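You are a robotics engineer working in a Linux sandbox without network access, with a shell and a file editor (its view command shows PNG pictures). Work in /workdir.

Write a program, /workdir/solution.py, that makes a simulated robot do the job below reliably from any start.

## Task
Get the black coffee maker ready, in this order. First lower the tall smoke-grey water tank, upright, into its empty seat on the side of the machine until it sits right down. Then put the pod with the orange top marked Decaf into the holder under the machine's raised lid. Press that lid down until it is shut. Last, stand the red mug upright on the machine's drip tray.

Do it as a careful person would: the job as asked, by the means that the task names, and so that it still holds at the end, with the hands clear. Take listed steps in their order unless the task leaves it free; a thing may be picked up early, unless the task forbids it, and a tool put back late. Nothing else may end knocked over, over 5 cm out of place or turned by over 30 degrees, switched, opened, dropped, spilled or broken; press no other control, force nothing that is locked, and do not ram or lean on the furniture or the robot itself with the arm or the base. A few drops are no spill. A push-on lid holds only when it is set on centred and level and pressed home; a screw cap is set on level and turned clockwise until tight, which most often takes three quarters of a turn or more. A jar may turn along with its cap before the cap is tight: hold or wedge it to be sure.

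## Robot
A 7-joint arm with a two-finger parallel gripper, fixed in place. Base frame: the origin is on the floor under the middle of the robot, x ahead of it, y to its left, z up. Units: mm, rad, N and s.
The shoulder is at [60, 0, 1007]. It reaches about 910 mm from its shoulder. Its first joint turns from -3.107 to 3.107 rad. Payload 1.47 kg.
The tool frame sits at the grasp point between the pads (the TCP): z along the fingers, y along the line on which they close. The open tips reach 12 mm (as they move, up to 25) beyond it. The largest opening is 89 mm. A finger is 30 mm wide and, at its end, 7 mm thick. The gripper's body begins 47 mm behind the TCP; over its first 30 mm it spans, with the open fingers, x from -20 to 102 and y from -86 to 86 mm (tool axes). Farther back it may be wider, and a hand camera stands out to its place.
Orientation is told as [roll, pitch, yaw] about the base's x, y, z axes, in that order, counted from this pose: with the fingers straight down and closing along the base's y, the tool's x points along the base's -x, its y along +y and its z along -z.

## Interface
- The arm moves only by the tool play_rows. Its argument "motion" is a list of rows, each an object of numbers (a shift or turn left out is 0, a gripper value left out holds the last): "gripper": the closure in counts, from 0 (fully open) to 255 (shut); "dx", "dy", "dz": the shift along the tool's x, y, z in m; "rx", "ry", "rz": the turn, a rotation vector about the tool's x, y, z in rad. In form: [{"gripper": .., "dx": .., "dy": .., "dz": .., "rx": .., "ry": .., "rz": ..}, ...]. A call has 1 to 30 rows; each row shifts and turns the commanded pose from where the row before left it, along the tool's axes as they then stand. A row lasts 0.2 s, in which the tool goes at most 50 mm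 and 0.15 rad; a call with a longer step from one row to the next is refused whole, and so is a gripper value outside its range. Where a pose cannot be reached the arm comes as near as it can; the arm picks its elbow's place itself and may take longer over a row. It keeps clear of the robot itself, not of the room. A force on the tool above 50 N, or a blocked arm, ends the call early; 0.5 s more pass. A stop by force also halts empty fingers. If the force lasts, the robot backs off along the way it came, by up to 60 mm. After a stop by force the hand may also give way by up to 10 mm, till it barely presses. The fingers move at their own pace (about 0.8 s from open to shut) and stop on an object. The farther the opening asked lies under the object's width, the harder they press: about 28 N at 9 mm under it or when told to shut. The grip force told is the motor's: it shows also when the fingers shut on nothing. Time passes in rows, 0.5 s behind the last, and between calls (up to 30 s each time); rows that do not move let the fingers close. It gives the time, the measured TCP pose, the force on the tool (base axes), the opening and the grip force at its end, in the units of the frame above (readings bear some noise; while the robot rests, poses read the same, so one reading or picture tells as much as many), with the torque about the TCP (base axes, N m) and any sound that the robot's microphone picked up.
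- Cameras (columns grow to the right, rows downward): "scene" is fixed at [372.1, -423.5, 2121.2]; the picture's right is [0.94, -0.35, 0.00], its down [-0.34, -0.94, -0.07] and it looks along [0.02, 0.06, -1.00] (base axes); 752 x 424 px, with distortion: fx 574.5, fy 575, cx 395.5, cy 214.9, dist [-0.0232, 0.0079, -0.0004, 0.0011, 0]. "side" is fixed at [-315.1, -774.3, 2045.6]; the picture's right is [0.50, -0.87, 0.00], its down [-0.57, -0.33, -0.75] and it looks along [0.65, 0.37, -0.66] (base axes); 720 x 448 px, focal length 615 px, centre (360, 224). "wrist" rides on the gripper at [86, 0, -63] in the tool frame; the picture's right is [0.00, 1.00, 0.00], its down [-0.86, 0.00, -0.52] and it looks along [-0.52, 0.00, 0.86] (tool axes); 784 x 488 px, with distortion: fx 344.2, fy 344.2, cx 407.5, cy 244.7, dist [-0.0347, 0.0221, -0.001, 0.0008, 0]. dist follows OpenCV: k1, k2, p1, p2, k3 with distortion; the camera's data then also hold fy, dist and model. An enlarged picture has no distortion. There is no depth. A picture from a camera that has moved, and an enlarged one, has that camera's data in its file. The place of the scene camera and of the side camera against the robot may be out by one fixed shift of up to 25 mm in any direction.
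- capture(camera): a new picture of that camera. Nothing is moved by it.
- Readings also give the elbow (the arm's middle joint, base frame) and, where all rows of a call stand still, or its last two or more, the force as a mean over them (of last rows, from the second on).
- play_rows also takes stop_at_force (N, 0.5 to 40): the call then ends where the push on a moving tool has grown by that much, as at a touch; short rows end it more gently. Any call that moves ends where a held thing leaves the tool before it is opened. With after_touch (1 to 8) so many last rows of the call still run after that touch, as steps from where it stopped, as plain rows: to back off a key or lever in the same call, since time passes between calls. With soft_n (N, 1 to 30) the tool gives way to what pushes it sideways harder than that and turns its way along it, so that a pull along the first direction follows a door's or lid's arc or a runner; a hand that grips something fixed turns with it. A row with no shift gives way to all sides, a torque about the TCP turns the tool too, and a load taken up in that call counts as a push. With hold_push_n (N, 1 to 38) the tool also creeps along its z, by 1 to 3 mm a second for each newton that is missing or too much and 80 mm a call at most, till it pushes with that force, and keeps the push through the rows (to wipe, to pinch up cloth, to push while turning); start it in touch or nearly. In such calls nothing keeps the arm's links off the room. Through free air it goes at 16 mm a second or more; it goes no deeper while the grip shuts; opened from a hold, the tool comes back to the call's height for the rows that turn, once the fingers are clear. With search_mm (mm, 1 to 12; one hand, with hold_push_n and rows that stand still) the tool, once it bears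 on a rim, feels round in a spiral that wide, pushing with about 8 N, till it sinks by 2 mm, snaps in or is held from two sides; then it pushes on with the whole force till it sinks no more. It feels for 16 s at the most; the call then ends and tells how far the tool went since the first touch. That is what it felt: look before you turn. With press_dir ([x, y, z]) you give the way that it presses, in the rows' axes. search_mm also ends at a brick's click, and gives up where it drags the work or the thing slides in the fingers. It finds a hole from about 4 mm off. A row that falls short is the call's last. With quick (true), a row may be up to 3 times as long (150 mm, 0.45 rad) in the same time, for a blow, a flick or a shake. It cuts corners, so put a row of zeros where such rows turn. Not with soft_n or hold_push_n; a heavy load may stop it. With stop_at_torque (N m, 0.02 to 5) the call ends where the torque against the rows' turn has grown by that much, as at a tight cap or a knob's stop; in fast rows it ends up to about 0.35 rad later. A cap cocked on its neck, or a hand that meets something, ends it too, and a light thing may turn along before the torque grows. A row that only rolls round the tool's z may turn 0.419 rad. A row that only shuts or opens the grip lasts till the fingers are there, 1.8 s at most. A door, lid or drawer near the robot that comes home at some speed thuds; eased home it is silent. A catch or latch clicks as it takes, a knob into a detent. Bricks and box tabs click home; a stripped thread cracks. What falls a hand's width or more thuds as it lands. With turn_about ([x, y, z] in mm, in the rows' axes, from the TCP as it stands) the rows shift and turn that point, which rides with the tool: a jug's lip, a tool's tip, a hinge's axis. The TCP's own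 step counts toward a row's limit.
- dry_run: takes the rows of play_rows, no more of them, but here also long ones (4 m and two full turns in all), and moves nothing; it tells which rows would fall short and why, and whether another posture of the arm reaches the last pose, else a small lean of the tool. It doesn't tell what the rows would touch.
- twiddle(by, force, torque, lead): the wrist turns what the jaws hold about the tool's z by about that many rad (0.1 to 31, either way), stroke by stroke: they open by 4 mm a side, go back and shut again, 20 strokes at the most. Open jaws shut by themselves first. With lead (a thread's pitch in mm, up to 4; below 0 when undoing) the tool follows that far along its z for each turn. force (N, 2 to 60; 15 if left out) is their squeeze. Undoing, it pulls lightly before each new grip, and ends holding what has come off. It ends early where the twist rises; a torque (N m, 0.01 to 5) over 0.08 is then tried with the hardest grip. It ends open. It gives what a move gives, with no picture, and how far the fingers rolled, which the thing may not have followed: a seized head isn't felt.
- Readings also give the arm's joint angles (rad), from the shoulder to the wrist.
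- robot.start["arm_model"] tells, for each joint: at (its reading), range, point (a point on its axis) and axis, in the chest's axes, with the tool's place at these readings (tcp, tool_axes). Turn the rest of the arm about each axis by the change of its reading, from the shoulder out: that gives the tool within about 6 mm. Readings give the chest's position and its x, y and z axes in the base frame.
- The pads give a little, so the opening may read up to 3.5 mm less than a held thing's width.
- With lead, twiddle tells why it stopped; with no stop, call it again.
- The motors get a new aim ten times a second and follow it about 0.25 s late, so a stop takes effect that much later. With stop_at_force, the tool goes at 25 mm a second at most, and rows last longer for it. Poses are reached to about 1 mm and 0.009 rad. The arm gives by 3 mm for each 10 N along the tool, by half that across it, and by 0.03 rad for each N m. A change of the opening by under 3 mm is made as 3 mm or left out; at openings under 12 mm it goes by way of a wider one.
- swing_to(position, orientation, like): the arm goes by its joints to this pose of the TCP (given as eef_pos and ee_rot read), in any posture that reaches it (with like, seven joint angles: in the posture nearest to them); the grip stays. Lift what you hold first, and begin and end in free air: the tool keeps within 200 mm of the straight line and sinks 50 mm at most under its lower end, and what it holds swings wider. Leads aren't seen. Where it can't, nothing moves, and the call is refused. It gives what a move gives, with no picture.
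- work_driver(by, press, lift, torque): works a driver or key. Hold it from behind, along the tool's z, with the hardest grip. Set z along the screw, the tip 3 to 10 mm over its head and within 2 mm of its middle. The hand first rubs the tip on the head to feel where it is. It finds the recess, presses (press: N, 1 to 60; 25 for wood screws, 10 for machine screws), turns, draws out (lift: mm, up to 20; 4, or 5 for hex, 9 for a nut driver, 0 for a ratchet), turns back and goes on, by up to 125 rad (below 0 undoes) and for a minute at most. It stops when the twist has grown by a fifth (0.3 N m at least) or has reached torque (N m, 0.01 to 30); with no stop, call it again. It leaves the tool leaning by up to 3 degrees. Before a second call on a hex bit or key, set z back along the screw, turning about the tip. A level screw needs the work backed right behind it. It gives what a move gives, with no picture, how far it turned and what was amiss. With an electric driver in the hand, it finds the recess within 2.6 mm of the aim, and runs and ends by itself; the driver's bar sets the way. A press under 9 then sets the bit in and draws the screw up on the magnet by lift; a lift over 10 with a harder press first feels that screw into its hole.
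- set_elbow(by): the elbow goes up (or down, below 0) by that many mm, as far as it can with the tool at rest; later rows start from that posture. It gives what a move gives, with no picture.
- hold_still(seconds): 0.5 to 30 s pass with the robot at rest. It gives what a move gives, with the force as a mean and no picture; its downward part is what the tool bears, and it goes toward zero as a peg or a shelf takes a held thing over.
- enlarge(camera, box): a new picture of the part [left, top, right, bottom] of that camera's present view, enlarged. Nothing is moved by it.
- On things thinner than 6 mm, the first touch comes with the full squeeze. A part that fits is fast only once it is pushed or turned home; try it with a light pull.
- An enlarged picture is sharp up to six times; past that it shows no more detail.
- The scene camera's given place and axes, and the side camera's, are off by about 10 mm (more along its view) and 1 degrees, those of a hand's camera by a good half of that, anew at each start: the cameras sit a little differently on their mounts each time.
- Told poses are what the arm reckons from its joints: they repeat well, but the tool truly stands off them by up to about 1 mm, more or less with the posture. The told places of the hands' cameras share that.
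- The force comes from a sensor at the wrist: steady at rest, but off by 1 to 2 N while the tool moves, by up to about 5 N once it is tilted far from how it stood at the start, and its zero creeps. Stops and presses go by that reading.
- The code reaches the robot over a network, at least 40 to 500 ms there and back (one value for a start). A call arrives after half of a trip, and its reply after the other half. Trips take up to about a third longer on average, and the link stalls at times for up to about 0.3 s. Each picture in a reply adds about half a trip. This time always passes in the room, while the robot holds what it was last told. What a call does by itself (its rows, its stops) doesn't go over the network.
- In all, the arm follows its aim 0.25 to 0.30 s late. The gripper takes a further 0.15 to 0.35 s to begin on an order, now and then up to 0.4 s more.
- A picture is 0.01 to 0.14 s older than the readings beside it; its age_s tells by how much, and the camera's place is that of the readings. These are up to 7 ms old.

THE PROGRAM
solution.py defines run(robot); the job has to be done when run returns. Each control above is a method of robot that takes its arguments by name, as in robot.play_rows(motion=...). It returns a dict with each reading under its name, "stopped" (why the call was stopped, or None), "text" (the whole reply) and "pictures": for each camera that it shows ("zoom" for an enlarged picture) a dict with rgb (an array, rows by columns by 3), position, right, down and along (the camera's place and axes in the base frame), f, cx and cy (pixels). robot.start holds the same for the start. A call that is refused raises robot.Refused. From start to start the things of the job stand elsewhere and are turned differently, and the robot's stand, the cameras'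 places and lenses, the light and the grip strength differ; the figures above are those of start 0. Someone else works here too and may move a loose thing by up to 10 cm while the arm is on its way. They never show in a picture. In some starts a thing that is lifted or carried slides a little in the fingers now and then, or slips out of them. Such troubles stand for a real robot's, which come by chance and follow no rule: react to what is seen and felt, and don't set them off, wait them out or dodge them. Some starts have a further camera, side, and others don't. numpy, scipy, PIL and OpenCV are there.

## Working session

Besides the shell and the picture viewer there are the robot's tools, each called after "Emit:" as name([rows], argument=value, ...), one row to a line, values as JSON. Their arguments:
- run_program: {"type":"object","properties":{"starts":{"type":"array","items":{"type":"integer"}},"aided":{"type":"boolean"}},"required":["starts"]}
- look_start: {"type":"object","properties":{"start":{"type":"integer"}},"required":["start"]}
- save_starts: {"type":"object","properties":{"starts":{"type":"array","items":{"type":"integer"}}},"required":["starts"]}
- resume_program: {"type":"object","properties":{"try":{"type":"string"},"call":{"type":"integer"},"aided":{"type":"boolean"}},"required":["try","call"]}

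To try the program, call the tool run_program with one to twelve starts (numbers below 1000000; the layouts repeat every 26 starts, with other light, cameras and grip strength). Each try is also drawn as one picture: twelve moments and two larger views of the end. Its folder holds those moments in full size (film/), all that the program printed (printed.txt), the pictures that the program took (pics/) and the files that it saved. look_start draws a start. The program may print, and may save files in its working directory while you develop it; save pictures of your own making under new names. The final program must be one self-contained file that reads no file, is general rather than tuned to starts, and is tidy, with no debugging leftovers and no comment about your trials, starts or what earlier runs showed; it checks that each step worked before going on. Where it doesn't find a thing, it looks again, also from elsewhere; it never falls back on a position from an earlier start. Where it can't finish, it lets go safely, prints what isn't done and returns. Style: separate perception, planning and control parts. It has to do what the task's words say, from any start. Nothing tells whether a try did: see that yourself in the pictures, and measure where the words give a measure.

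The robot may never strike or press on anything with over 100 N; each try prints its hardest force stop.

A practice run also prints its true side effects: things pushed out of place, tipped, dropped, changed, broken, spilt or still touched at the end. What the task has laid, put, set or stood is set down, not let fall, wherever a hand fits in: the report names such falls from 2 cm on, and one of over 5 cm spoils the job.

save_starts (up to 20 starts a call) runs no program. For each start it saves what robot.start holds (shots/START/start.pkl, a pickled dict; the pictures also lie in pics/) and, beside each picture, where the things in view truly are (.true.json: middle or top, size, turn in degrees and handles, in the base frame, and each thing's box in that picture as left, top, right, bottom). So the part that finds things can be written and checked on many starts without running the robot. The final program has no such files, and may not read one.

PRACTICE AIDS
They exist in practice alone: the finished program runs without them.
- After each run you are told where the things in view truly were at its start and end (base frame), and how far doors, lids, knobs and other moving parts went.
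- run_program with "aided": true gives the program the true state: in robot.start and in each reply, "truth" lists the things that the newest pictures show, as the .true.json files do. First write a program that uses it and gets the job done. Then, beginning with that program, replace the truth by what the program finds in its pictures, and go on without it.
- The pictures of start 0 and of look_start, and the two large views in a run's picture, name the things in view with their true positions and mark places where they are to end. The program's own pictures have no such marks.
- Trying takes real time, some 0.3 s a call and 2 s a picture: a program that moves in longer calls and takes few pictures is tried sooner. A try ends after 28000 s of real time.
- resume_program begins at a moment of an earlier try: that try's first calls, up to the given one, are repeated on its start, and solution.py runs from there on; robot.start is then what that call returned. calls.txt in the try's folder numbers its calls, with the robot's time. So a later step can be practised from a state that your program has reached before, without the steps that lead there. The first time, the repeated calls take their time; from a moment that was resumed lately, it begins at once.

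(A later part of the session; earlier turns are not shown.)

Emit:
run_program(starts=[1], aided=true)

```text
start 1: the program ran to its end; ended at 188 s after 160 calls; force stops 0; side effects: none; picture: runs/009_start1/film.png
truly, at the start (base frame, mm): water tank middle [220.0, 390.0, 1040.0], turned 0.0 degrees; water tank seat top [212.0, 622.0, 935.0], turned 0.0 degrees; coffee pod middle [326.0, 350.0, 936.0], turned 14.0 degrees; pod holder top [330.0, 465.0, 1130.0], turned 0.0 degrees; pod lid middle [330.0, 487.0, 1240.0], turned to 61.9 degrees (shut 0.0, open 75.0); mug middle [661.0, 367.0, 963.0], turned 105.0 degrees; drip tray top [330.0, 465.0, 935.0], turned 0.0 degrees
truly, at the end (base frame, mm): water tank middle [211.0, 622.0, 1060.0], turned 0.0 degrees; pod lid middle [330.0, 461.0, 1191.0], turned to 2.5 degrees (shut 0.0, open 75.0); mug middle [321.0, 469.0, 983.0], turned 120.0 degrees; pod coffee maker middle [291.0, 555.0, 1062.0], turned 0.0 degrees; large cup button middle [365.0, 605.0, 1212.0], slid to -0.0 (shut 0.0, open 2.0); small cup button middle [295.0, 605.0, 1212.0], slid to -0.0 (shut 0.0, open 2.0); coffee drawer middle [408.0, 547.0, 779.0], slid to 0.0 (shut 0.0, open 444.0); coffee pod middle [533.0, 625.0, 940.0], turned -110.0 degrees; coffee pod box middle [537.0, 625.0, 1035.0], turned 90.0 degrees; coffee maker power button middle [330.0, 665.0, 1212.0], slid to -0.0 (shut 0.0, open 2.0); coffee pod middle [587.0, 625.0, 940.0], turned 130.0 degrees; coffee pod middle [533.0, 676.0, 940.0], turned -70.0 degrees; coffee pod middle [587.0, 676.0, 940.0], turned 170.0 degrees; chip clip middle [731.0, 539.0, 920.0], turned 100.0 degrees; chip clip jaw middle [742.0, 541.0, 927.0],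 turned to -0.0 degrees (shut 0.0, open 24.0)
truly, parts that move: pod lid turns from 0 (shut) to 75 (open) degrees: 61.9 at the start, 2 to 61.9 on the way, 2.5 at the end; small cup button slides from 0 (shut) to 2 (open) mm: -0 at the start, -0 to -0 on the way, -0 at the end; large cup button slides from 0 (shut) to 2 (open) mm: -0 at the start, -0 to -0 on the way, -0 at the end; coffee maker power button slides from 0 (shut) to 2 (open) mm: -0 at the start, -0 to -0 on the way, -0 at the end; disc tray slides from 0 (shut) to 135 (open) mm: 0 at the start, 0 to 0 on the way, 0 at the end; radio power button slides from 0 (shut) to 2 (open) mm: -0 at the start, -0 to -0 on the way, -0 at the end; disc play button slides from 0 (shut) to 2 (open) mm: -0 at the start, -0 to -0 on the way, -0 at the end; coffee drawer slides from 0 (shut) to 444 (open) mm: 0 at the start, 0 to 0 on the way, 0 at the end
0.46, 0.89, -1.48] [1.66, -0.56, -1.47, 1.7, 1.0, 1.17, -1.77] None
   true mug [ 335.7 -115.4  915. ] 105.0 tilt 0
at t158.8 p[ 335.6 -120.2  983.5] h90.1 d7.8 f[0.7 3.2 1.8] tq[-440.  -40.  180.] w88.3 g0.0  {'mean force': [0.52, 3.43, 1.75]}
gripped t162.5 p[ 335.6 -120.4  983.5] h90.1 d7.8 f[0.4 3.7 2.2] tq[-530.  -80.  160.] w81.6 g26.8  {'mean force': [0.3, 3.29, 1.93]}
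   true mug [ 335.7 -114.4  915. ] 105.0 tilt 0
carry t163.8 p[ 335.7 -120.4  992.8] h90.2 d8.0 f[ 0.5  2.9 -1.4] tq[-480.  -60.  160.] w81.6 g26.6  {"joints allow a turn about the tool's z of": [5.061, -2.094]}
lifted t165.0 p[ 335.9 -120.2  993.5] h90.1 d7.9 f[ 0.8  3.6 -1.5] tq[-470.  -50.  210.] w81.6 g26.9  {'mean force': [0.62, 3.44, -1.31]}
   true mug [ 335.7 -114.4  925. ] 105.0 tilt 0
carry t170.9 p[   1.6 -143.3  994.6] h104.8 d8.2 f[ 0.6  3.3 -2.5] tq[-300.  -90.  280.] w81.6 g26.3  {"joints allow a turn about the tool's z of": [5.411, -2.269]}
carry t172.1 p[   0.6 -129.2 1011. ] h104.9 d7.7 f[ 0.2  3.2 -2.4] tq[-300. -120.  220.] w81.6 g27.0  {"joints allow a turn about the tool's z of": [5.411, -2.269]}
carry t174.5 p[   1.9  -16.4 1009.3] h105.0 d8.3 f[ 0.5  2.7 -2.3] tq[-330. -120.  240.] w81.6 g26.6  {"joints allow a turn about the tool's z of": [5.411, -2.618]}
hover t177.6 p[   1.5  -17.3 1010.8] h105.1 d7.8 f[ 0.3  3.1 -2.2] tq[-330. -120.  230.] w81.6 g26.5  {'mean force': [0.32, 3.17, -2.2]}
   true mug [ -0.  -12.6 942. ] 120.0 tilt 0
down t180.7 p[   1.3  -16.3 1003.4] h105.0 d8.1 f[ 0.3  3.  -1.8] tq[-370. -140.  210.] w81.6 g26.7 stopped in row 5: the force on the tool changed by as much as was asked; the commanded pose now lies on the row's line, as far along as the tool got {"joints allow a turn about the tool's z of": [5.411, -2.443], 'stopped in row 5': "the force on the tool changed by as much as was asked; the commanded pose now lies on the row's line, as far along as the tool got"}
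rest t181.9 p[   1.4  -17.  1003.4] h105.0 d8.0 f[ 0.6  3.  -0.9] tq[-290.  -90.  220.] w81.6 g27.0  {'mean force': [0.37, 3.09, -1.43]}
   true mug [ -0.  -11.6 935. ] 120.0 tilt 0
open t183.6 p[   1.4  -17.  1003.5] h105.0 d8.0 f[0.4 2.9 0.9] tq[-280. -100.  240.] w88.8 g0.2  {'mean force': [0.4, 2.96, 0.68], "joints allow a turn about the tool's z of": [5.411, -2.443]}
away t187.2 p[  26.  -108.9 1029.2] h104.9 d8.0 f[0.3 3.2 0.8] tq[-270. -100.  240.] w88.8 g0.0  {"joints allow a turn about the tool's z of": [5.236, -2.269]}
   true mug [ -0.  -11.6 935. ] 120.0 tilt 0
```

```bash
cd /workdir; ls; ls src; wc -l src/*.py dbg.py e1.py; cat runs/009_start1/printed.txt
```

```text
ba.py
ba8.pkl
build.py
cam.py
dbg.py
e1.py
kin.py
lib0.py
mont.py
ortho.py
pics
runs
sfm.pkl
sfm.py
shots
sol_dev.py
solution.py
src
start0
summ.py
t1.py
t2.py
t3.py
t4.py
tr.py
v
a_head.py
b_shapes.py
d_plan.py
e_control.py
  147 src/a_head.py
  151 src/b_shapes.py
  406 src/d_plan.py
   94 src/e_control.py
   28 dbg.py
   44 e1.py
  870 total
tank wall 7.761804131667009 [1.3, -0.88, -0.16, 2.34, 0.27, 0.87, -0.51]
   true tank [-110.  -75.  915.] 0.0 tilt 0
at t16.5 p[-142.5  -84.3 1160.9] h90.0 d40.0 f[0.9 1.9 0.3] tq[-290.   40.  150.] w35.5 g0.1  {'mean force': [0.58, 1.86, 0.51]}
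gripped t19.6 p[-142.5  -84.3 1160.9] h90.1 d40.0 f[0.7 1.5 0.7] tq[-340.  160.   70.] w3.1 g24.7  {'mean force': [0.42, 1.8, 0.88]}
   true tank [-110.  -75.  915.] 0.0 tilt 0
carry t20.9 p[-142.5  -84.7 1167.1] h90.4 d40.4 f[ 0.9  1.8 -8.3] tq[-270.  270.  140.] w3.1 g24.4  {"joints allow a turn about the tool's z of": [4.189, -3.491]}
lifted t22.2 p[-142.5  -84.7 1168.5] h90.4 d40.2 f[ 0.4  1.8 -8. ] tq[-340.  260.   90.] w3.1 g25.0  {'mean force': [0.6, 1.76, -8.05]}
   true tank [-111.  -75.  922.] 0.0 tilt 0
carry t23.9 p[-155.2  -85.3 1173.1] h89.3 d40.0 f[ 0.8  2.1 -7.9] tq[-370.  270.  130.] w3.1 g24.3  {"joints allow a turn about the tool's z of": [4.189, -3.491]}
carry t25.5 p[-156.4  -38.7 1206.7] h89.5 d39.8 f[ 0.3  1.6 -8.1] tq[-330.  260.   70.] w3.1 g24.7  {"joints allow a turn about the tool's z of": [4.014, -3.491]}
carry t29.6 p[-156.2  147.6 1208.4] h90.4 d40.1 f[ 0.6  1.7 -8.2] tq[-300.  270.  120.] w3.1 g24.2  {"joints allow a turn about the tool's z of": [3.491, -2.618]}
carry t30.6 p[-150.2  146.7 1206.5] h90.4 d40.1 f[-0.2  1.5 -7.8] tq[-350.  270.   60.] w3.1 g24.5  {"joints allow a turn about the tool's z of": [3.491, -2.618]}
hover t33.8 p[-150.6  147.3 1207.4] h89.9 d40.0 f[ 0.8  1.8 -8. ] tq[-360.  320.  140.] w3.1 g24.5  {'mean force': [0.66, 1.79, -7.92]}
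   true tank [-118.  157.  962.] 1.0 tilt 0
down t38.4 p[-151.1  147.1 1180.8] h90.2 d40.0 f[ 0.4  2.2 -6.4] tq[-360.  250.  140.] w3.1 g24.3 stopped in row 14: the force on the tool changed by as much as was asked; the commanded pose now lies on the row's line, as far along as the tool got {"joints allow a turn about the tool's z of": [3.491, -2.443], 'stopped in row 14': "the force on the tool changed by as much as was asked; the commanded pose now lies on the row's line, as far along as the tool got"}
rest t39.6 p[-150.3  147.2 1181. ] h90.1 d40.0 f[ 0.4  2.6 -5.9] tq[-370.  270.  150.] w3.1 g24.5  {'mean force': [0.17, 1.96, -6.14]}
   true tank [-119.  157.  935.] 1.0 tilt 0
open t42.1 p[-150.5  147.  1180.1] h90.2 d40.0 f[0.6 2.  0.6] tq[-320.   20.  120.] w25.9 g0.1  {'mean force': [0.62, 1.87, -0.49], "joints allow a turn about the tool's z of": [3.491, -2.443]}
away t45.2 p[-149.9  117.5 1255.7] h90.1 d39.9 f[0.6 2.1 0.3] tq[-310.   20.  100.] w25.9 g0.1  {"joints allow a turn about the tool's z of": [3.491, -2.618]}
   true tank [-119.  157.  935.] 0.0 tilt 0
pod top 8.04505610561947 [0.28, -0.25, -0.12, 2.55, 1.26, 1.4, -2.28]
   true pod [  -4.  -115.   914.5] 14.0 tilt 0
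at t64.6 p[  -1.6 -126.7  965.3] h104.1 d18.0 f[0.4 2.6 0.7] tq[-310.  -70.  210.] w68.0 g0.2  {'mean force': [0.42, 2.54, 0.76]}
gripped t68.3 p[  -1.6 -126.7  965.3] h104.1 d18.0 f[0.4 2.4 0.8] tq[-300.  -80.  190.] w46.8 g27.1  {'mean force': [0.4, 2.57, 0.8]}
   true pod [  -4.  -115.   915.5] 14.0 tilt 0
carry t70.5 p[  -1.4 -126.4  988.6] h104.0 d18.1 f[0.5 2.8 0.3] tq[-270.  -50.  220.] w46.8 g26.8  {"joints allow a turn about the tool's z of": [5.236, -0.698]}
lifted t71.8 p[  -1.4 -126.4  988.8] h103.9 d18.1 f[0.4 2.8 0.3] tq[-270.  -40.  210.] w46.8 g26.4  {'mean force': [0.4, 2.64, 0.44]}
   true pod [  -4.  -115.   938.5] 14.0 tilt 0
carry t74.0 p[   0.3 -126.3  990.7] h90.2 d17.7 f[0.3 2.3 1.4] tq[-410.  -40.  130.] w46.8 g26.5  {"joints allow a turn about the tool's z of": [5.236, -0.698]}
carry t77.8 p[   0.4 -126.8 1214.3] h90.2 d17.8 f[0.5 2.8 1.4] tq[-430.  -20.  150.] w46.8 g27.3  {"joints allow a turn about the tool's z of": [4.538, -1.396]}
carry t80.1 p[   0.7  -14.7 1214.2] h89.9 d18.3 f[0.8 2.6 1.4] tq[-430.  -10.  180.] w46.8 g27.3  {"joints allow a turn about the tool's z of": [4.538, -1.396]}
hover t83.5 p[  -0.4  -16.1 1214.6] h89.8 d17.8 f[0.5 2.7 1.3] tq[-430.  -30.  150.] w46.8 g26.8  {'mean force': [0.49, 2.9, 1.44]}
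   true pod [   0.    -4.  1164.5] 0.0 tilt 0
down t88.9 p[  -0.3  -11.1 1180. ] h89.9 d17.8 f[0.7 3.1 2. ] tq[-400.  -40.  130.] w46.8 g26.9 stopped in row 17: the force on the tool changed by as much as was asked; the commanded pose now lies on the row's line, as far along as the tool got {"joints allow a turn about the tool's z of": [4.712, -1.222], 'stopped in row 17': "the force on the tool changed by as much as was asked; the commanded pose now lies on the row's line, as far along as the tool got"}
rest t90.2 p[  -0.3  -11.  1180. ] h90.3 d17.8 f[0.2 3.2 1.9] tq[-430.    0.  170.] w46.8 g26.9  {'mean force': [0.43, 3.19, 1.89]}
   true pod [   0.     1.  1130.5] 1.0 tilt 0
open t92.0 p[  -0.3  -11.1 1180. ] h90.3 d17.8 f[0.7 3.  1.5] tq[-450.  -30.  170.] w68.0 g0.0  {'mean force': [0.55, 3.0, 1.5], "joints allow a turn about the tool's z of": [4.712, -1.222]}
away t95.2 p[  -0.7  -82.  1225.4] h89.9 d17.7 f[0.6 2.9 1.5] tq[-440.  -20.  170.] w68.0 g0.1  {"joints allow a turn about the tool's z of": [4.538, -1.396]}
   true pod [   0.     1.  1129.5] 0.0 tilt 0
0.9437214037239817 [ 1.3 -0.5 -0.2  1.8  0.1  0.8 -0.2]
lid t106.2 p[ -19.4   20.6 1335.4] h70.0 d35.0 f[0.7 2.3 1.6] tq[-460.   90.   40.] w0.0 g21.6  {"joints allow a turn about the tool's z of": [3.491, -3.491]}
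   true lid 61.8
lid t108.0 p[ -18.8   15.3 1320.6] h70.0 d35.0 f[0.7 2.4 2.1] tq[-540.  120.   60.] w0.0 g22.2  {"joints allow a turn about the tool's z of": [3.491, -3.491]}
   true lid 61.8
lid t109.5 p[ -18.6    5.  1316.2] h70.0 d34.9 f[0.6 2.7 3. ] tq[-510.  100.   30.] w0.0 g22.1  {"joints allow a turn about the tool's z of": [3.491, -3.491]}
   true lid 60.3
lid t111.0 p[ -19.1   -3.1 1311.2] h70.0 d35.0 f[0.3 3.1 2.1] tq[-470.  100.   40.] w0.0 g21.8  {"joints allow a turn about the tool's z of": [3.665, -3.491]}
   true lid 56.2
lid t112.4 p[ -18.6  -12.1 1307.5] h70.1 d34.9 f[0.2 2.8 2.4] tq[-420.  120.   80.] w0.0 g22.3  {"joints allow a turn about the tool's z of": [3.665, -3.491]}
   true lid 51.7
lid t113.8 p[ -18.7  -19.6 1301.5] h70.0 d34.9 f[0.9 3.  2.4] tq[-460.   80.   50.] w0.0 g22.1  {"joints allow a turn about the tool's z of": [3.665, -3.491]}
   true lid 46.6
lid t115.4 p[ -19.4  -26.1 1295.8] h70.0 d34.9 f[0.9 3.1 2.1] tq[-450.  110.   90.] w0.0 g21.4  {"joints allow a turn about the tool's z of": [3.665, -3.491]}
   true lid 41.8
lid t116.9 p[ -18.3  -33.6 1290.4] h70.0 d34.9 f[0.9 2.6 3.1] tq[-500.   80.   40.] w0.0 g21.7  {"joints allow a turn about the tool's z of": [3.665, -3.491]}
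   true lid 36.8
lid t118.4 p[ -18.8  -39.8 1283.8] h70.1 d35.5 f[2.1 1.2 3.7] tq[-490.   50.   40.] w0.0 g22.0  {"joints allow a turn about the tool's z of": [3.84, -3.491]}
   true lid 32.2
lid t119.9 p[ -19.5  -43.2 1275.3] h70.0 d34.9 f[1.1 2.6 2.6] tq[-490.  140.  110.] w0.0 g22.1  {"joints allow a turn about the tool's z of": [3.84, -3.491]}
   true lid 27.1
lid t121.3 p[ -18.1  -48.6 1267.3] h70.0 d34.9 f[0.5 3.1 2.2] tq[-450.   90.   70.] w0.0 g22.6  {"joints allow a turn about the tool's z of": [3.84, -3.491]}
   true lid 21.8
lid t122.8 p[ -19.2  -52.5 1260. ] h70.0 d35.0 f[0.9 2.2 2.4] tq[-480.   90.   70.] w0.0 g21.3  {"joints allow a turn about the tool's z of": [3.84, -3.491]}
   true lid 17.2
lid t124.3 p[ -18.6  -56.  1250.9] h70.0 d34.9 f[0.8 2.9 2.2] tq[-470.  100.   60.] w0.0 g22.0  {"joints allow a turn about the tool's z of": [3.84, -3.665]}
   true lid 11.8
lid t125.8 p[ -19.6  -58.4 1242.4] h70.4 d35.1 f[1.  2.3 2.2] tq[-490.  110.   90.] w0.0 g21.6  {"joints allow a turn about the tool's z of": [3.84, -3.665]}
   true lid 6.9
lid t127.2 p[ -18.4  -59.3 1235.1] h69.8 d35.4 f[1.2 2.6 1.8] tq[-470.  110.   90.] w0.0 g21.8  {"joints allow a turn about the tool's z of": [4.014, -3.665]}
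   true lid 2.6
press t128.7 p[ -18.6  -59.4 1234.7] h69.9 d35.1 f[1.2 2.9 5.3] tq[-400.   90.  100.] w0.0 g21.1  {"joints allow a turn about the tool's z of": [4.014, -3.665]}
   true lid 2.4
press t130.2 p[ -18.7  -59.6 1234.2] h69.8 d34.7 f[1.3 4.  8.5] tq[-360.   60.   80.] w0.0 g21.0  {"joints allow a turn about the tool's z of": [4.014, -3.665]}
   true lid 2.3
press t131.7 p[ -18.8  -59.7 1233.9] h69.9 d34.5 f[ 0.8  2.2 11.6] tq[-390.  100.  110.] w0.0 g21.4  {"joints allow a turn about the tool's z of": [4.014, -3.665]}
   true lid 2.2
press t133.3 p[ -18.9  -59.9 1233.7] h69.8 d34.2 f[ 0.9  2.8 13.6] tq[-320.   60.  100.] w0.0 g20.7  {"joints allow a turn about the tool's z of": [4.014, -3.665]}
   true lid 2.1
press t134.8 p[ -18.9  -60.1 1233.3] h69.7 d33.7 f[ 1.1  3.5 16.6] tq[-270.   30.  100.] w0.0 g20.9  {"joints allow a turn about the tool's z of": [4.014, -3.665]}
   true lid 2.0
   true lid 2.5
mug body 4.664231868273198 [2.3, -1.42, -1.62, 1.63, 0.01, 0.79, -1.52]
swing off [1.75, -1.05, -0.93, 1.93, 0.06, 0.72, -0.92] [1.24, -0.56, -0.87, 1.87, 0.9, 1.0, -1.45] None
swing off [1.77, -0.99, -1.24, 1.75, 0.46, 0.89, -1.48] [1.66, -0.56, -1.47, 1.7, 1.0, 1.17, -1.77] None
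   true mug [ 335.7 -115.4  915. ] 105.0 tilt 0
at t158.8 p[ 335.6 -120.2  983.5] h90.1 d7.8 f[0.7 3.2 1.8] tq[-440.  -40.  180.] w88.3 g0.0  {'mean force': [0.52, 3.43, 1.75]}
gripped t162.5 p[ 335.6 -120.4  983.5] h90.1 d7.8 f[0.4 3.7 2.2] tq[-530.  -80.  160.] w81.6 g26.8  {'mean force': [0.3, 3.29, 1.93]}
   true mug [ 335.7 -114.4  915. ] 105.0 tilt 0
carry t163.8 p[ 335.7 -120.4  992.8] h90.2 d8.0 f[ 0.5  2.9 -1.4] tq[-480.  -60.  160.] w81.6 g26.6  {"joints allow a turn about the tool's z of": [5.061, -2.094]}
lifted t165.0 p[ 335.9 -120.2  993.5] h90.1 d7.9 f[ 0.8  3.6 -1.5] tq[-470.  -50.  210.] w81.6 g26.9  {'mean force': [0.62, 3.44, -1.31]}
   true mug [ 335.7 -114.4  925. ] 105.0 tilt 0
carry t170.9 p[   1.6 -143.3  994.6] h104.8 d8.2 f[ 0.6  3.3 -2.5] tq[-300.  -90.  280.] w81.6 g26.3  {"joints allow a turn about the tool's z of": [5.411, -2.269]}
carry t172.1 p[   0.6 -129.2 1011. ] h104.9 d7.7 f[ 0.2  3.2 -2.4] tq[-300. -120.  220.] w81.6 g27.0  {"joints allow a turn about the tool's z of": [5.411, -2.269]}
carry t174.5 p[   1.9  -16.4 1009.3] h105.0 d8.3 f[ 0.5  2.7 -2.3] tq[-330. -120.  240.] w81.6 g26.6  {"joints allow a turn about the tool's z of": [5.411, -2.618]}
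hover t177.6 p[   1.5  -17.3 1010.8] h105.1 d7.8 f[ 0.3  3.1 -2.2] tq[-330. -120.  230.] w81.6 g26.5  {'mean force': [0.32, 3.17, -2.2]}
   true mug [ -0.  -12.6 942. ] 120.0 tilt 0
down t180.7 p[   1.3  -16.3 1003.4] h105.0 d8.1 f[ 0.3  3.  -1.8] tq[-370. -140.  210.] w81.6 g26.7 stopped in row 5: the force on the tool changed by as much as was asked; the commanded pose now lies on the row's line, as far along as the tool got {"joints allow a turn about the tool's z of": [5.411, -2.443], 'stopped in row 5': "the force on the tool changed by as much as was asked; the commanded pose now lies on the row's line, as far along as the tool got"}
rest t181.9 p[   1.4  -17.  1003.4] h105.0 d8.0 f[ 0.6  3.  -0.9] tq[-290.  -90.  220.] w81.6 g27.0  {'mean force': [0.37, 3.09, -1.43]}
   true mug [ -0.  -11.6 935. ] 120.0 tilt 0
open t183.6 p[   1.4  -17.  1003.5] h105.0 d8.0 f[0.4 2.9 0.9] tq[-280. -100.  240.] w88.8 g0.2  {'mean force': [0.4, 2.96, 0.68], "joints allow a turn about the tool's z of": [5.411, -2.443]}
away t187.2 p[  26.  -108.9 1029.2] h104.9 d8.0 f[0.3 3.2 0.8] tq[-270. -100.  240.] w88.8 g0.0  {"joints allow a turn about the tool's z of": [5.236, -2.269]}
   true mug [ -0.  -11.6 935. ] 120.0 tilt 0
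```

```bash
cd /workdir; cat src/a_head.py src/b_shapes.py
```

```text
"""Gets the pod coffee maker ready: tank into its seat, pod into the holder, lid shut, mug on the tray.

Lengths are in mm and angles in degrees, except for joint angles. Poses are 4 x 4 matrices. All is
reckoned in the machine's frame: the origin is on the floor under the pod holder, x runs to the right
as one faces the machine, y to its back and z up. The frame is found anew in the pictures of each run.

Parts: geometry, shapes, perception, planning, control, and the job itself.
"""
import itertools
from dataclasses import dataclass, field, replace

import cv2
import numpy as np
from scipy.spatial.transform import Rotation


class Failed(Exception):
    """A step could not be done."""


# ======================================================================================================
# Geometry
# ======================================================================================================

def shift(x=0.0, y=0.0, z=0.0):
    pose = np.eye(4)
    pose[:3, 3] = x, y, z
    return pose


def turn(axis, degrees):
    c, s = np.cos(np.radians(degrees)), np.sin(np.radians(degrees))
    i, j = {"x": (1, 2), "y": (2, 0), "z": (0, 1)}[axis]
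    pose = np.eye(4)
    pose[i, i], pose[i, j], pose[j, i], pose[j, j] = c, -s, s, c
    return pose


def stand(x, y, z, yaw=0.0):
    """The pose of an upright thing."""
    return shift(x, y, z) @ turn("z", yaw)


def aim(heading, dip, roll=0.0):
    """The tool pointing along a heading, dipped under the level; at roll 0 its camera is on top."""
    return turn("z", heading) @ turn("y", dip + 90) @ turn("z", 180 + roll)


def twist(vector):
    """The pose for a turn (rotation vector, rad) followed by a shift."""
    pose = shift(*vector[3:])
    pose[:3, :3] = cv2.Rodrigues(np.array(vector[:3], float))[0]
    return pose


def inverse(pose):
    return np.linalg.inv(pose)


def apply(pose, points):
    return np.asarray(points, float) @ pose[:3, :3].T + pose[:3, 3]


def unit(vectors):
    return vectors / np.maximum(np.linalg.norm(vectors, axis=-1, keepdims=True), 1e-9)


def wrap(degrees, period=360.0):
    return (degrees + period / 2) % period - period / 2


def heading_of(vector):
    return float(np.degrees(np.arctan2(vector[1], vector[0])))


def yaw_of(pose):
    return heading_of(pose[:, 0])


def tilt_of(pose):
    return float(np.degrees(np.arccos(np.clip(pose[2, 2], -1, 1))))


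def gap(a, b):
    """The distance and the angle between two poses."""
    cosine = (np.trace(a[:3, :3].T @ b[:3, :3]) - 1) / 2
    return np.linalg.norm(b[:3, 3] - a[:3, 3]), np.degrees(np.arccos(np.clip(cosine, -1, 1)))


def interpolate(waypoints, step=20.0, angle=6.0):
    """Poses along straight lines through the waypoints, the first and the last included."""
    poses = [np.array(waypoints[:1])]
    for a, b in zip(waypoints, waypoints[1:]):
        distance, degrees = gap(a, b)
        count = int(np.ceil(max(distance / step, degrees / angle, 1e-6)))
        shares = np.arange(1, count + 1)[:, None] / count
        rotation = Rotation.from_matrix(a[:3, :3].T @ b[:3, :3]).as_rotvec()
        part = np.tile(np.eye(4), (count, 1, 1))
        part[:, :3, :3] = a[:3, :3] @ Rotation.from_rotvec(shares * rotation).as_matrix()
        part[:, :3, 3] = a[:3, 3] + shares * (b[:3, 3] - a[:3, 3])
        poses.append(part)
    return np.concatenate(poses)


def grid(*axes):
    return np.array(list(itertools.product(*axes)), float)


def ring(radius, z, count):
    angles = np.arange(count) * 2 * np.pi / count
    return np.c_[radius * np.cos(angles), radius * np.sin(angles), np.full(count, float(z))]


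@dataclass(frozen=True)
class Solid:
    """A box whose upright edges are rounded; fully rounded it is a cylinder."""
    name: str
    pose: np.ndarray
    half: np.ndarray
    radius: float = 0.0

    def moved(self, pose):
        return replace(self, pose=pose @ self.pose)

    def distance(self, points):
        local = np.abs((points - self.pose[:3, 3]) @ self.pose[:3, :3]) - self.half
        x, y, z = local[..., 0] + self.radius, local[..., 1] + self.radius, local[..., 2]
        plan = np.hypot(np.maximum(x, 0), np.maximum(y, 0)) + np.minimum(np.maximum(x, y), 0) - self.radius
        return np.hypot(np.maximum(plan, 0), np.maximum(z, 0)) + np.minimum(np.maximum(plan, z), 0)

    def hides(self, eye, points, inset=0.0):
        """Tells for each point whether the box, shrunk by the inset, lies between it and the eye."""
        local = inverse(self.pose)
        start = apply(local, eye)
        way = apply(local, points) - start
        way[np.abs(way) < 1e-9] = 1e-9
        half = np.maximum(self.half - inset, 0.01)
        a, b = (-half - start) / way, (half - start) / way
        enter, leave = np.minimum(a, b).max(-1), np.maximum(a, b).min(-1)
        return (enter < leave) & (enter < 1) & (leave > 0)


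def box(name, x, y, z, radius=0.0):
    bounds = np.array([x, y, z], float)
    return Solid(name, shift(*bounds.mean(1)), (bounds[:, 1] - bounds[:, 0]) / 2, radius)


# ======================================================================================================
# Shapes: the machine and what stands round it, the things of the job, and the robot
# ======================================================================================================

COUNTER_Z = 915.0
COUNTER_X, COUNTER_Y = (-160.0, 765.0), (-193.0, 470.0)
TRAY_Z = 935.0
SEAT = stand(-118, 157, 935)
SEAT_LIP_Z = 952.0
HOLDER_FLOOR_Z, HOLDER_TOP_Z = 1130.0, 1155.5
LID_HINGE = shift(0, 51, 1193)
LID_TOP = 13.0

MACHINE = [
    box("tray", (-73, 73), (-62, 66), (COUNTER_Z, TRAY_Z)),
    box("seat", (-159, 75), (66, 245), (COUNTER_Z, 935)),
    box("seat", (-159, -155), (67, 245), (935, SEAT_LIP_Z)),
    box("seat", (-159, -78), (67, 71), (935, SEAT_LIP_Z)),
    box("body", (-75, 75), (66, 242), (935, 1210)),
    box("buttons", (-55, 55), (125, 215), (1210, 1216)),
    box("head", (-74, 74), (-54, 66), (1094, HOLDER_TOP_Z)),
]
LID = [
    box("lid", (-75, 75), (-108, 6), (-12, LID_TOP)),
    box("lid", (-79, -71), (-111, 2), (-35, -10)),
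    box("lid", (71, 79), (-111, 2), (-35, -10)),
    box("lid", (-79, 79), (-111, -103), (-35, -10)),
    box("lid", (-46, 46), (-129, -108), (-9, 4)),
]
KITCHEN = [
    box("counter", COUNTER_X, COUNTER_Y, (0, COUNTER_Z)),
    box("stove", (765, 1500), (-270, 470), (0, 940)),
    box("desk", (-1500, -160), (30, 470), (0, 800)),
    box("candle", (-700, -470), (30, 200), (800, 950)),
    box("bottles", (-1500, -270), (160, 470), (800, 1130)),
    box("cabinet", (-220, 1500), (172, 470), (1322, 2300)),
    box("cabinet", (-1500, -215), (172, 470), (1198, 2300)),
    box("knob", (165, 225), (135, 175), (1420, 1480)),
    box("radio", (30, 415), (210, 470), (1235, 1322)),
    box("carton", (165, 300), (78, 245), (COUNTER_Z, 1100)),
    box("carton", (112, 180), (78, 245), (1080, 1160)),
    box("clip", (375, 445), (20, 130), (COUNTER_Z, 940)),
    box("dish", (505, 610), (10, 200), (COUNTER_Z, 1010)),
    box("crockery", (75, 765), (200, 470), (COUNTER_Z, 1160)),
]
ROBOT_STAND = [
    box("column", (-3, 123), (-63, 63), (740, 1060), 63),
    box("platform", (-165, 170), (-135, 220), (0, 745)),
    box("mast", (-142, -68), (133, 207), (740, 1500), 37),
    box("mast", (-190, 70), (70, 290), (1480, 1620)),
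]


def lid_pose(angle):
    return LID_HINGE @ turn("x", -angle)


def lid_solids(angle):
    return [part.moved(lid_pose(angle)) for part in LID]


@dataclass(frozen=True)
class Thing:
    """A loose thing. Its origin is the middle of its foot; skin holds points on its outside."""
    name: str
    height: float
    solids: list
    skin: np.ndarray

    def at(self, pose):
        return [part.moved(pose) for part in self.solids]


TANK_HALF, TANK_CORNER, TANK_HEIGHT, TANK_WALL = np.array([34.0, 81.5]), 22.0, 250.0, 3.0
POD_TOP, POD_FOOT, POD_HEIGHT = 22.5, 17.0, 43.0
MUG_RADIUS, MUG_HEIGHT, MUG_WALL = 41.0, 96.0, 4.0
HANDLE_REACH, HANDLE_Z, HANDLE_RADIUS = 77.0, (18.0, 85.0), 5.5


def tank_outline(z, inset=0.0):
    """Points round the tank's wall, anticlockwise."""
    core = TANK_HALF - TANK_CORNER
    points = []
    for quarter, signs in enumerate([(1, 1), (-1, 1), (-1, -1), (1, -1)]):
        angles = np.radians(90 * quarter + np.linspace(0, 90, 5))
        points += list(core * signs + (TANK_CORNER - inset) * np.c_[np.cos(angles), np.sin(angles)])
        if quarter % 2:
            along = np.linspace(core[1], -core[1], 8)[1:-1] * -signs[1]
        else:
            along = []
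        side = (TANK_HALF[0] - inset) * signs[0]
        points += [(side, -y * signs[0] * signs[1] * -1) for y in along]
    return np.c_[np.array(points), np.full(len(points), float(z))]


TANK = Thing("tank", TANK_HEIGHT, [box("tank", (-34, 34), (-81.5, 81.5), (0, TANK_HEIGHT), TANK_CORNER)],
             np.concatenate([tank_outline(z) for z in (0, 40, 190, 225, 250)]))
POD = Thing("pod", POD_HEIGHT, [box("pod", (-POD_TOP, POD_TOP), (-POD_TOP, POD_TOP), (0, POD_HEIGHT), POD_TOP)],
            np.r_[ring(POD_FOOT, 0, 8), ring(POD_TOP, POD_HEIGHT, 12)])
MUG = Thing("mug", MUG_HEIGHT,
            [box("mug", (-MUG_RADIUS, MUG_RADIUS), (-MUG_RADIUS, MUG_RADIUS), (0, MUG_HEIGHT), MUG_RADIUS),
             box("handle", (MUG_RADIUS, HANDLE_REACH), (-HANDLE_RADIUS, HANDLE_RADIUS), HANDLE_Z)],
            np.r_[ring(MUG_RADIUS, 0, 16), ring(MUG_RADIUS, MUG_HEIGHT, 16),
                  grid((60, HANDLE_REACH), (-HANDLE_RADIUS, HANDLE_RADIUS), HANDLE_Z)])

FULL_OPENING = 89.0
PAD_HALF_WIDTH = 16.0
CAMERA_MOUNT = shift(86, 0, -63) @ turn("y", -31.2)


def link_angle(opening):
    return np.arccos((opening / 2 - 9) / 55)


def tip_reach(opening):
    """How far the fingertips stand out beyond the tool's origin."""
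    return 12 + 55 * (np.sin(link_angle(opening)) - np.sin(link_angle(FULL_OPENING)))


def balls(points, radius):
    return np.c_[points, np.full(len(points), float(radius))]


def finger_balls(opening):
    """The two fingers as balls (x, y, z, radius) in the tool's frame."""
    y, tip = opening / 2, tip_reach(opening)
    finger = balls(np.r_[grid((-PAD_HALF_WIDTH, 0, PAD_HALF_WIDTH), (y, y + 7), (tip, tip - 13, tip - 26, tip - 40)),
                         grid((-9, 9), (y + 13,), (tip - 8, tip - 30))], 0)
    return np.r_[finger, finger * (1, -1, 1, 1)]


def palm_balls(opening):
    """The rest of the hand: finger links, body, plug and camera."""
    y, tip = opening / 2, tip_reach(opening)
    knuckle = link_angle(opening) - np.radians(26)
    links = balls(np.r_[grid((-8, 8), (y + 11,), (tip - 46,)),
                        [(0, y + 26, tip - 61), (0, 35 + 46 * np.cos(knuckle), -91 + 46 * np.sin(knuckle))]], 9)
    rim = np.array([(1, 0), (1, 0.45), (0.85, 0.85), (0, 1), (-0.85, 0.85), (-1, 0.45), (-1, 0)])
    body = np.concatenate([np.c_[rim * (x, wide), np.full(len(rim), z)] for x, wide, z in
                           [(21, 46, -47), (25, 53, -65), (29, 53, -90), (33, 52, -115), (38, 48, -145)]])
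    plug = grid((-57,), (16,), (-82, -102, -122))
    camera = np.array([(x, 13, z) for x, z in [(96, -66), (104, -77), (111, -88), (89, -101), (76, -80), (86, -73)]])
    half = np.r_[links, balls(np.r_[body, plug, camera], 0)]
    middle = balls([(0, 0, -47), (45, 0, -117), (60, 0, -107), (75, 0, -98)], 0) + (0, 0, 0, 1) * np.c_[[0, 7, 7, 7]]
    return np.r_[half, half[half[:, 1] > 0] * (1, -1, 1, 1), middle]


def hand_balls(opening):
    return np.r_[finger_balls(opening), palm_balls(opening)]
```

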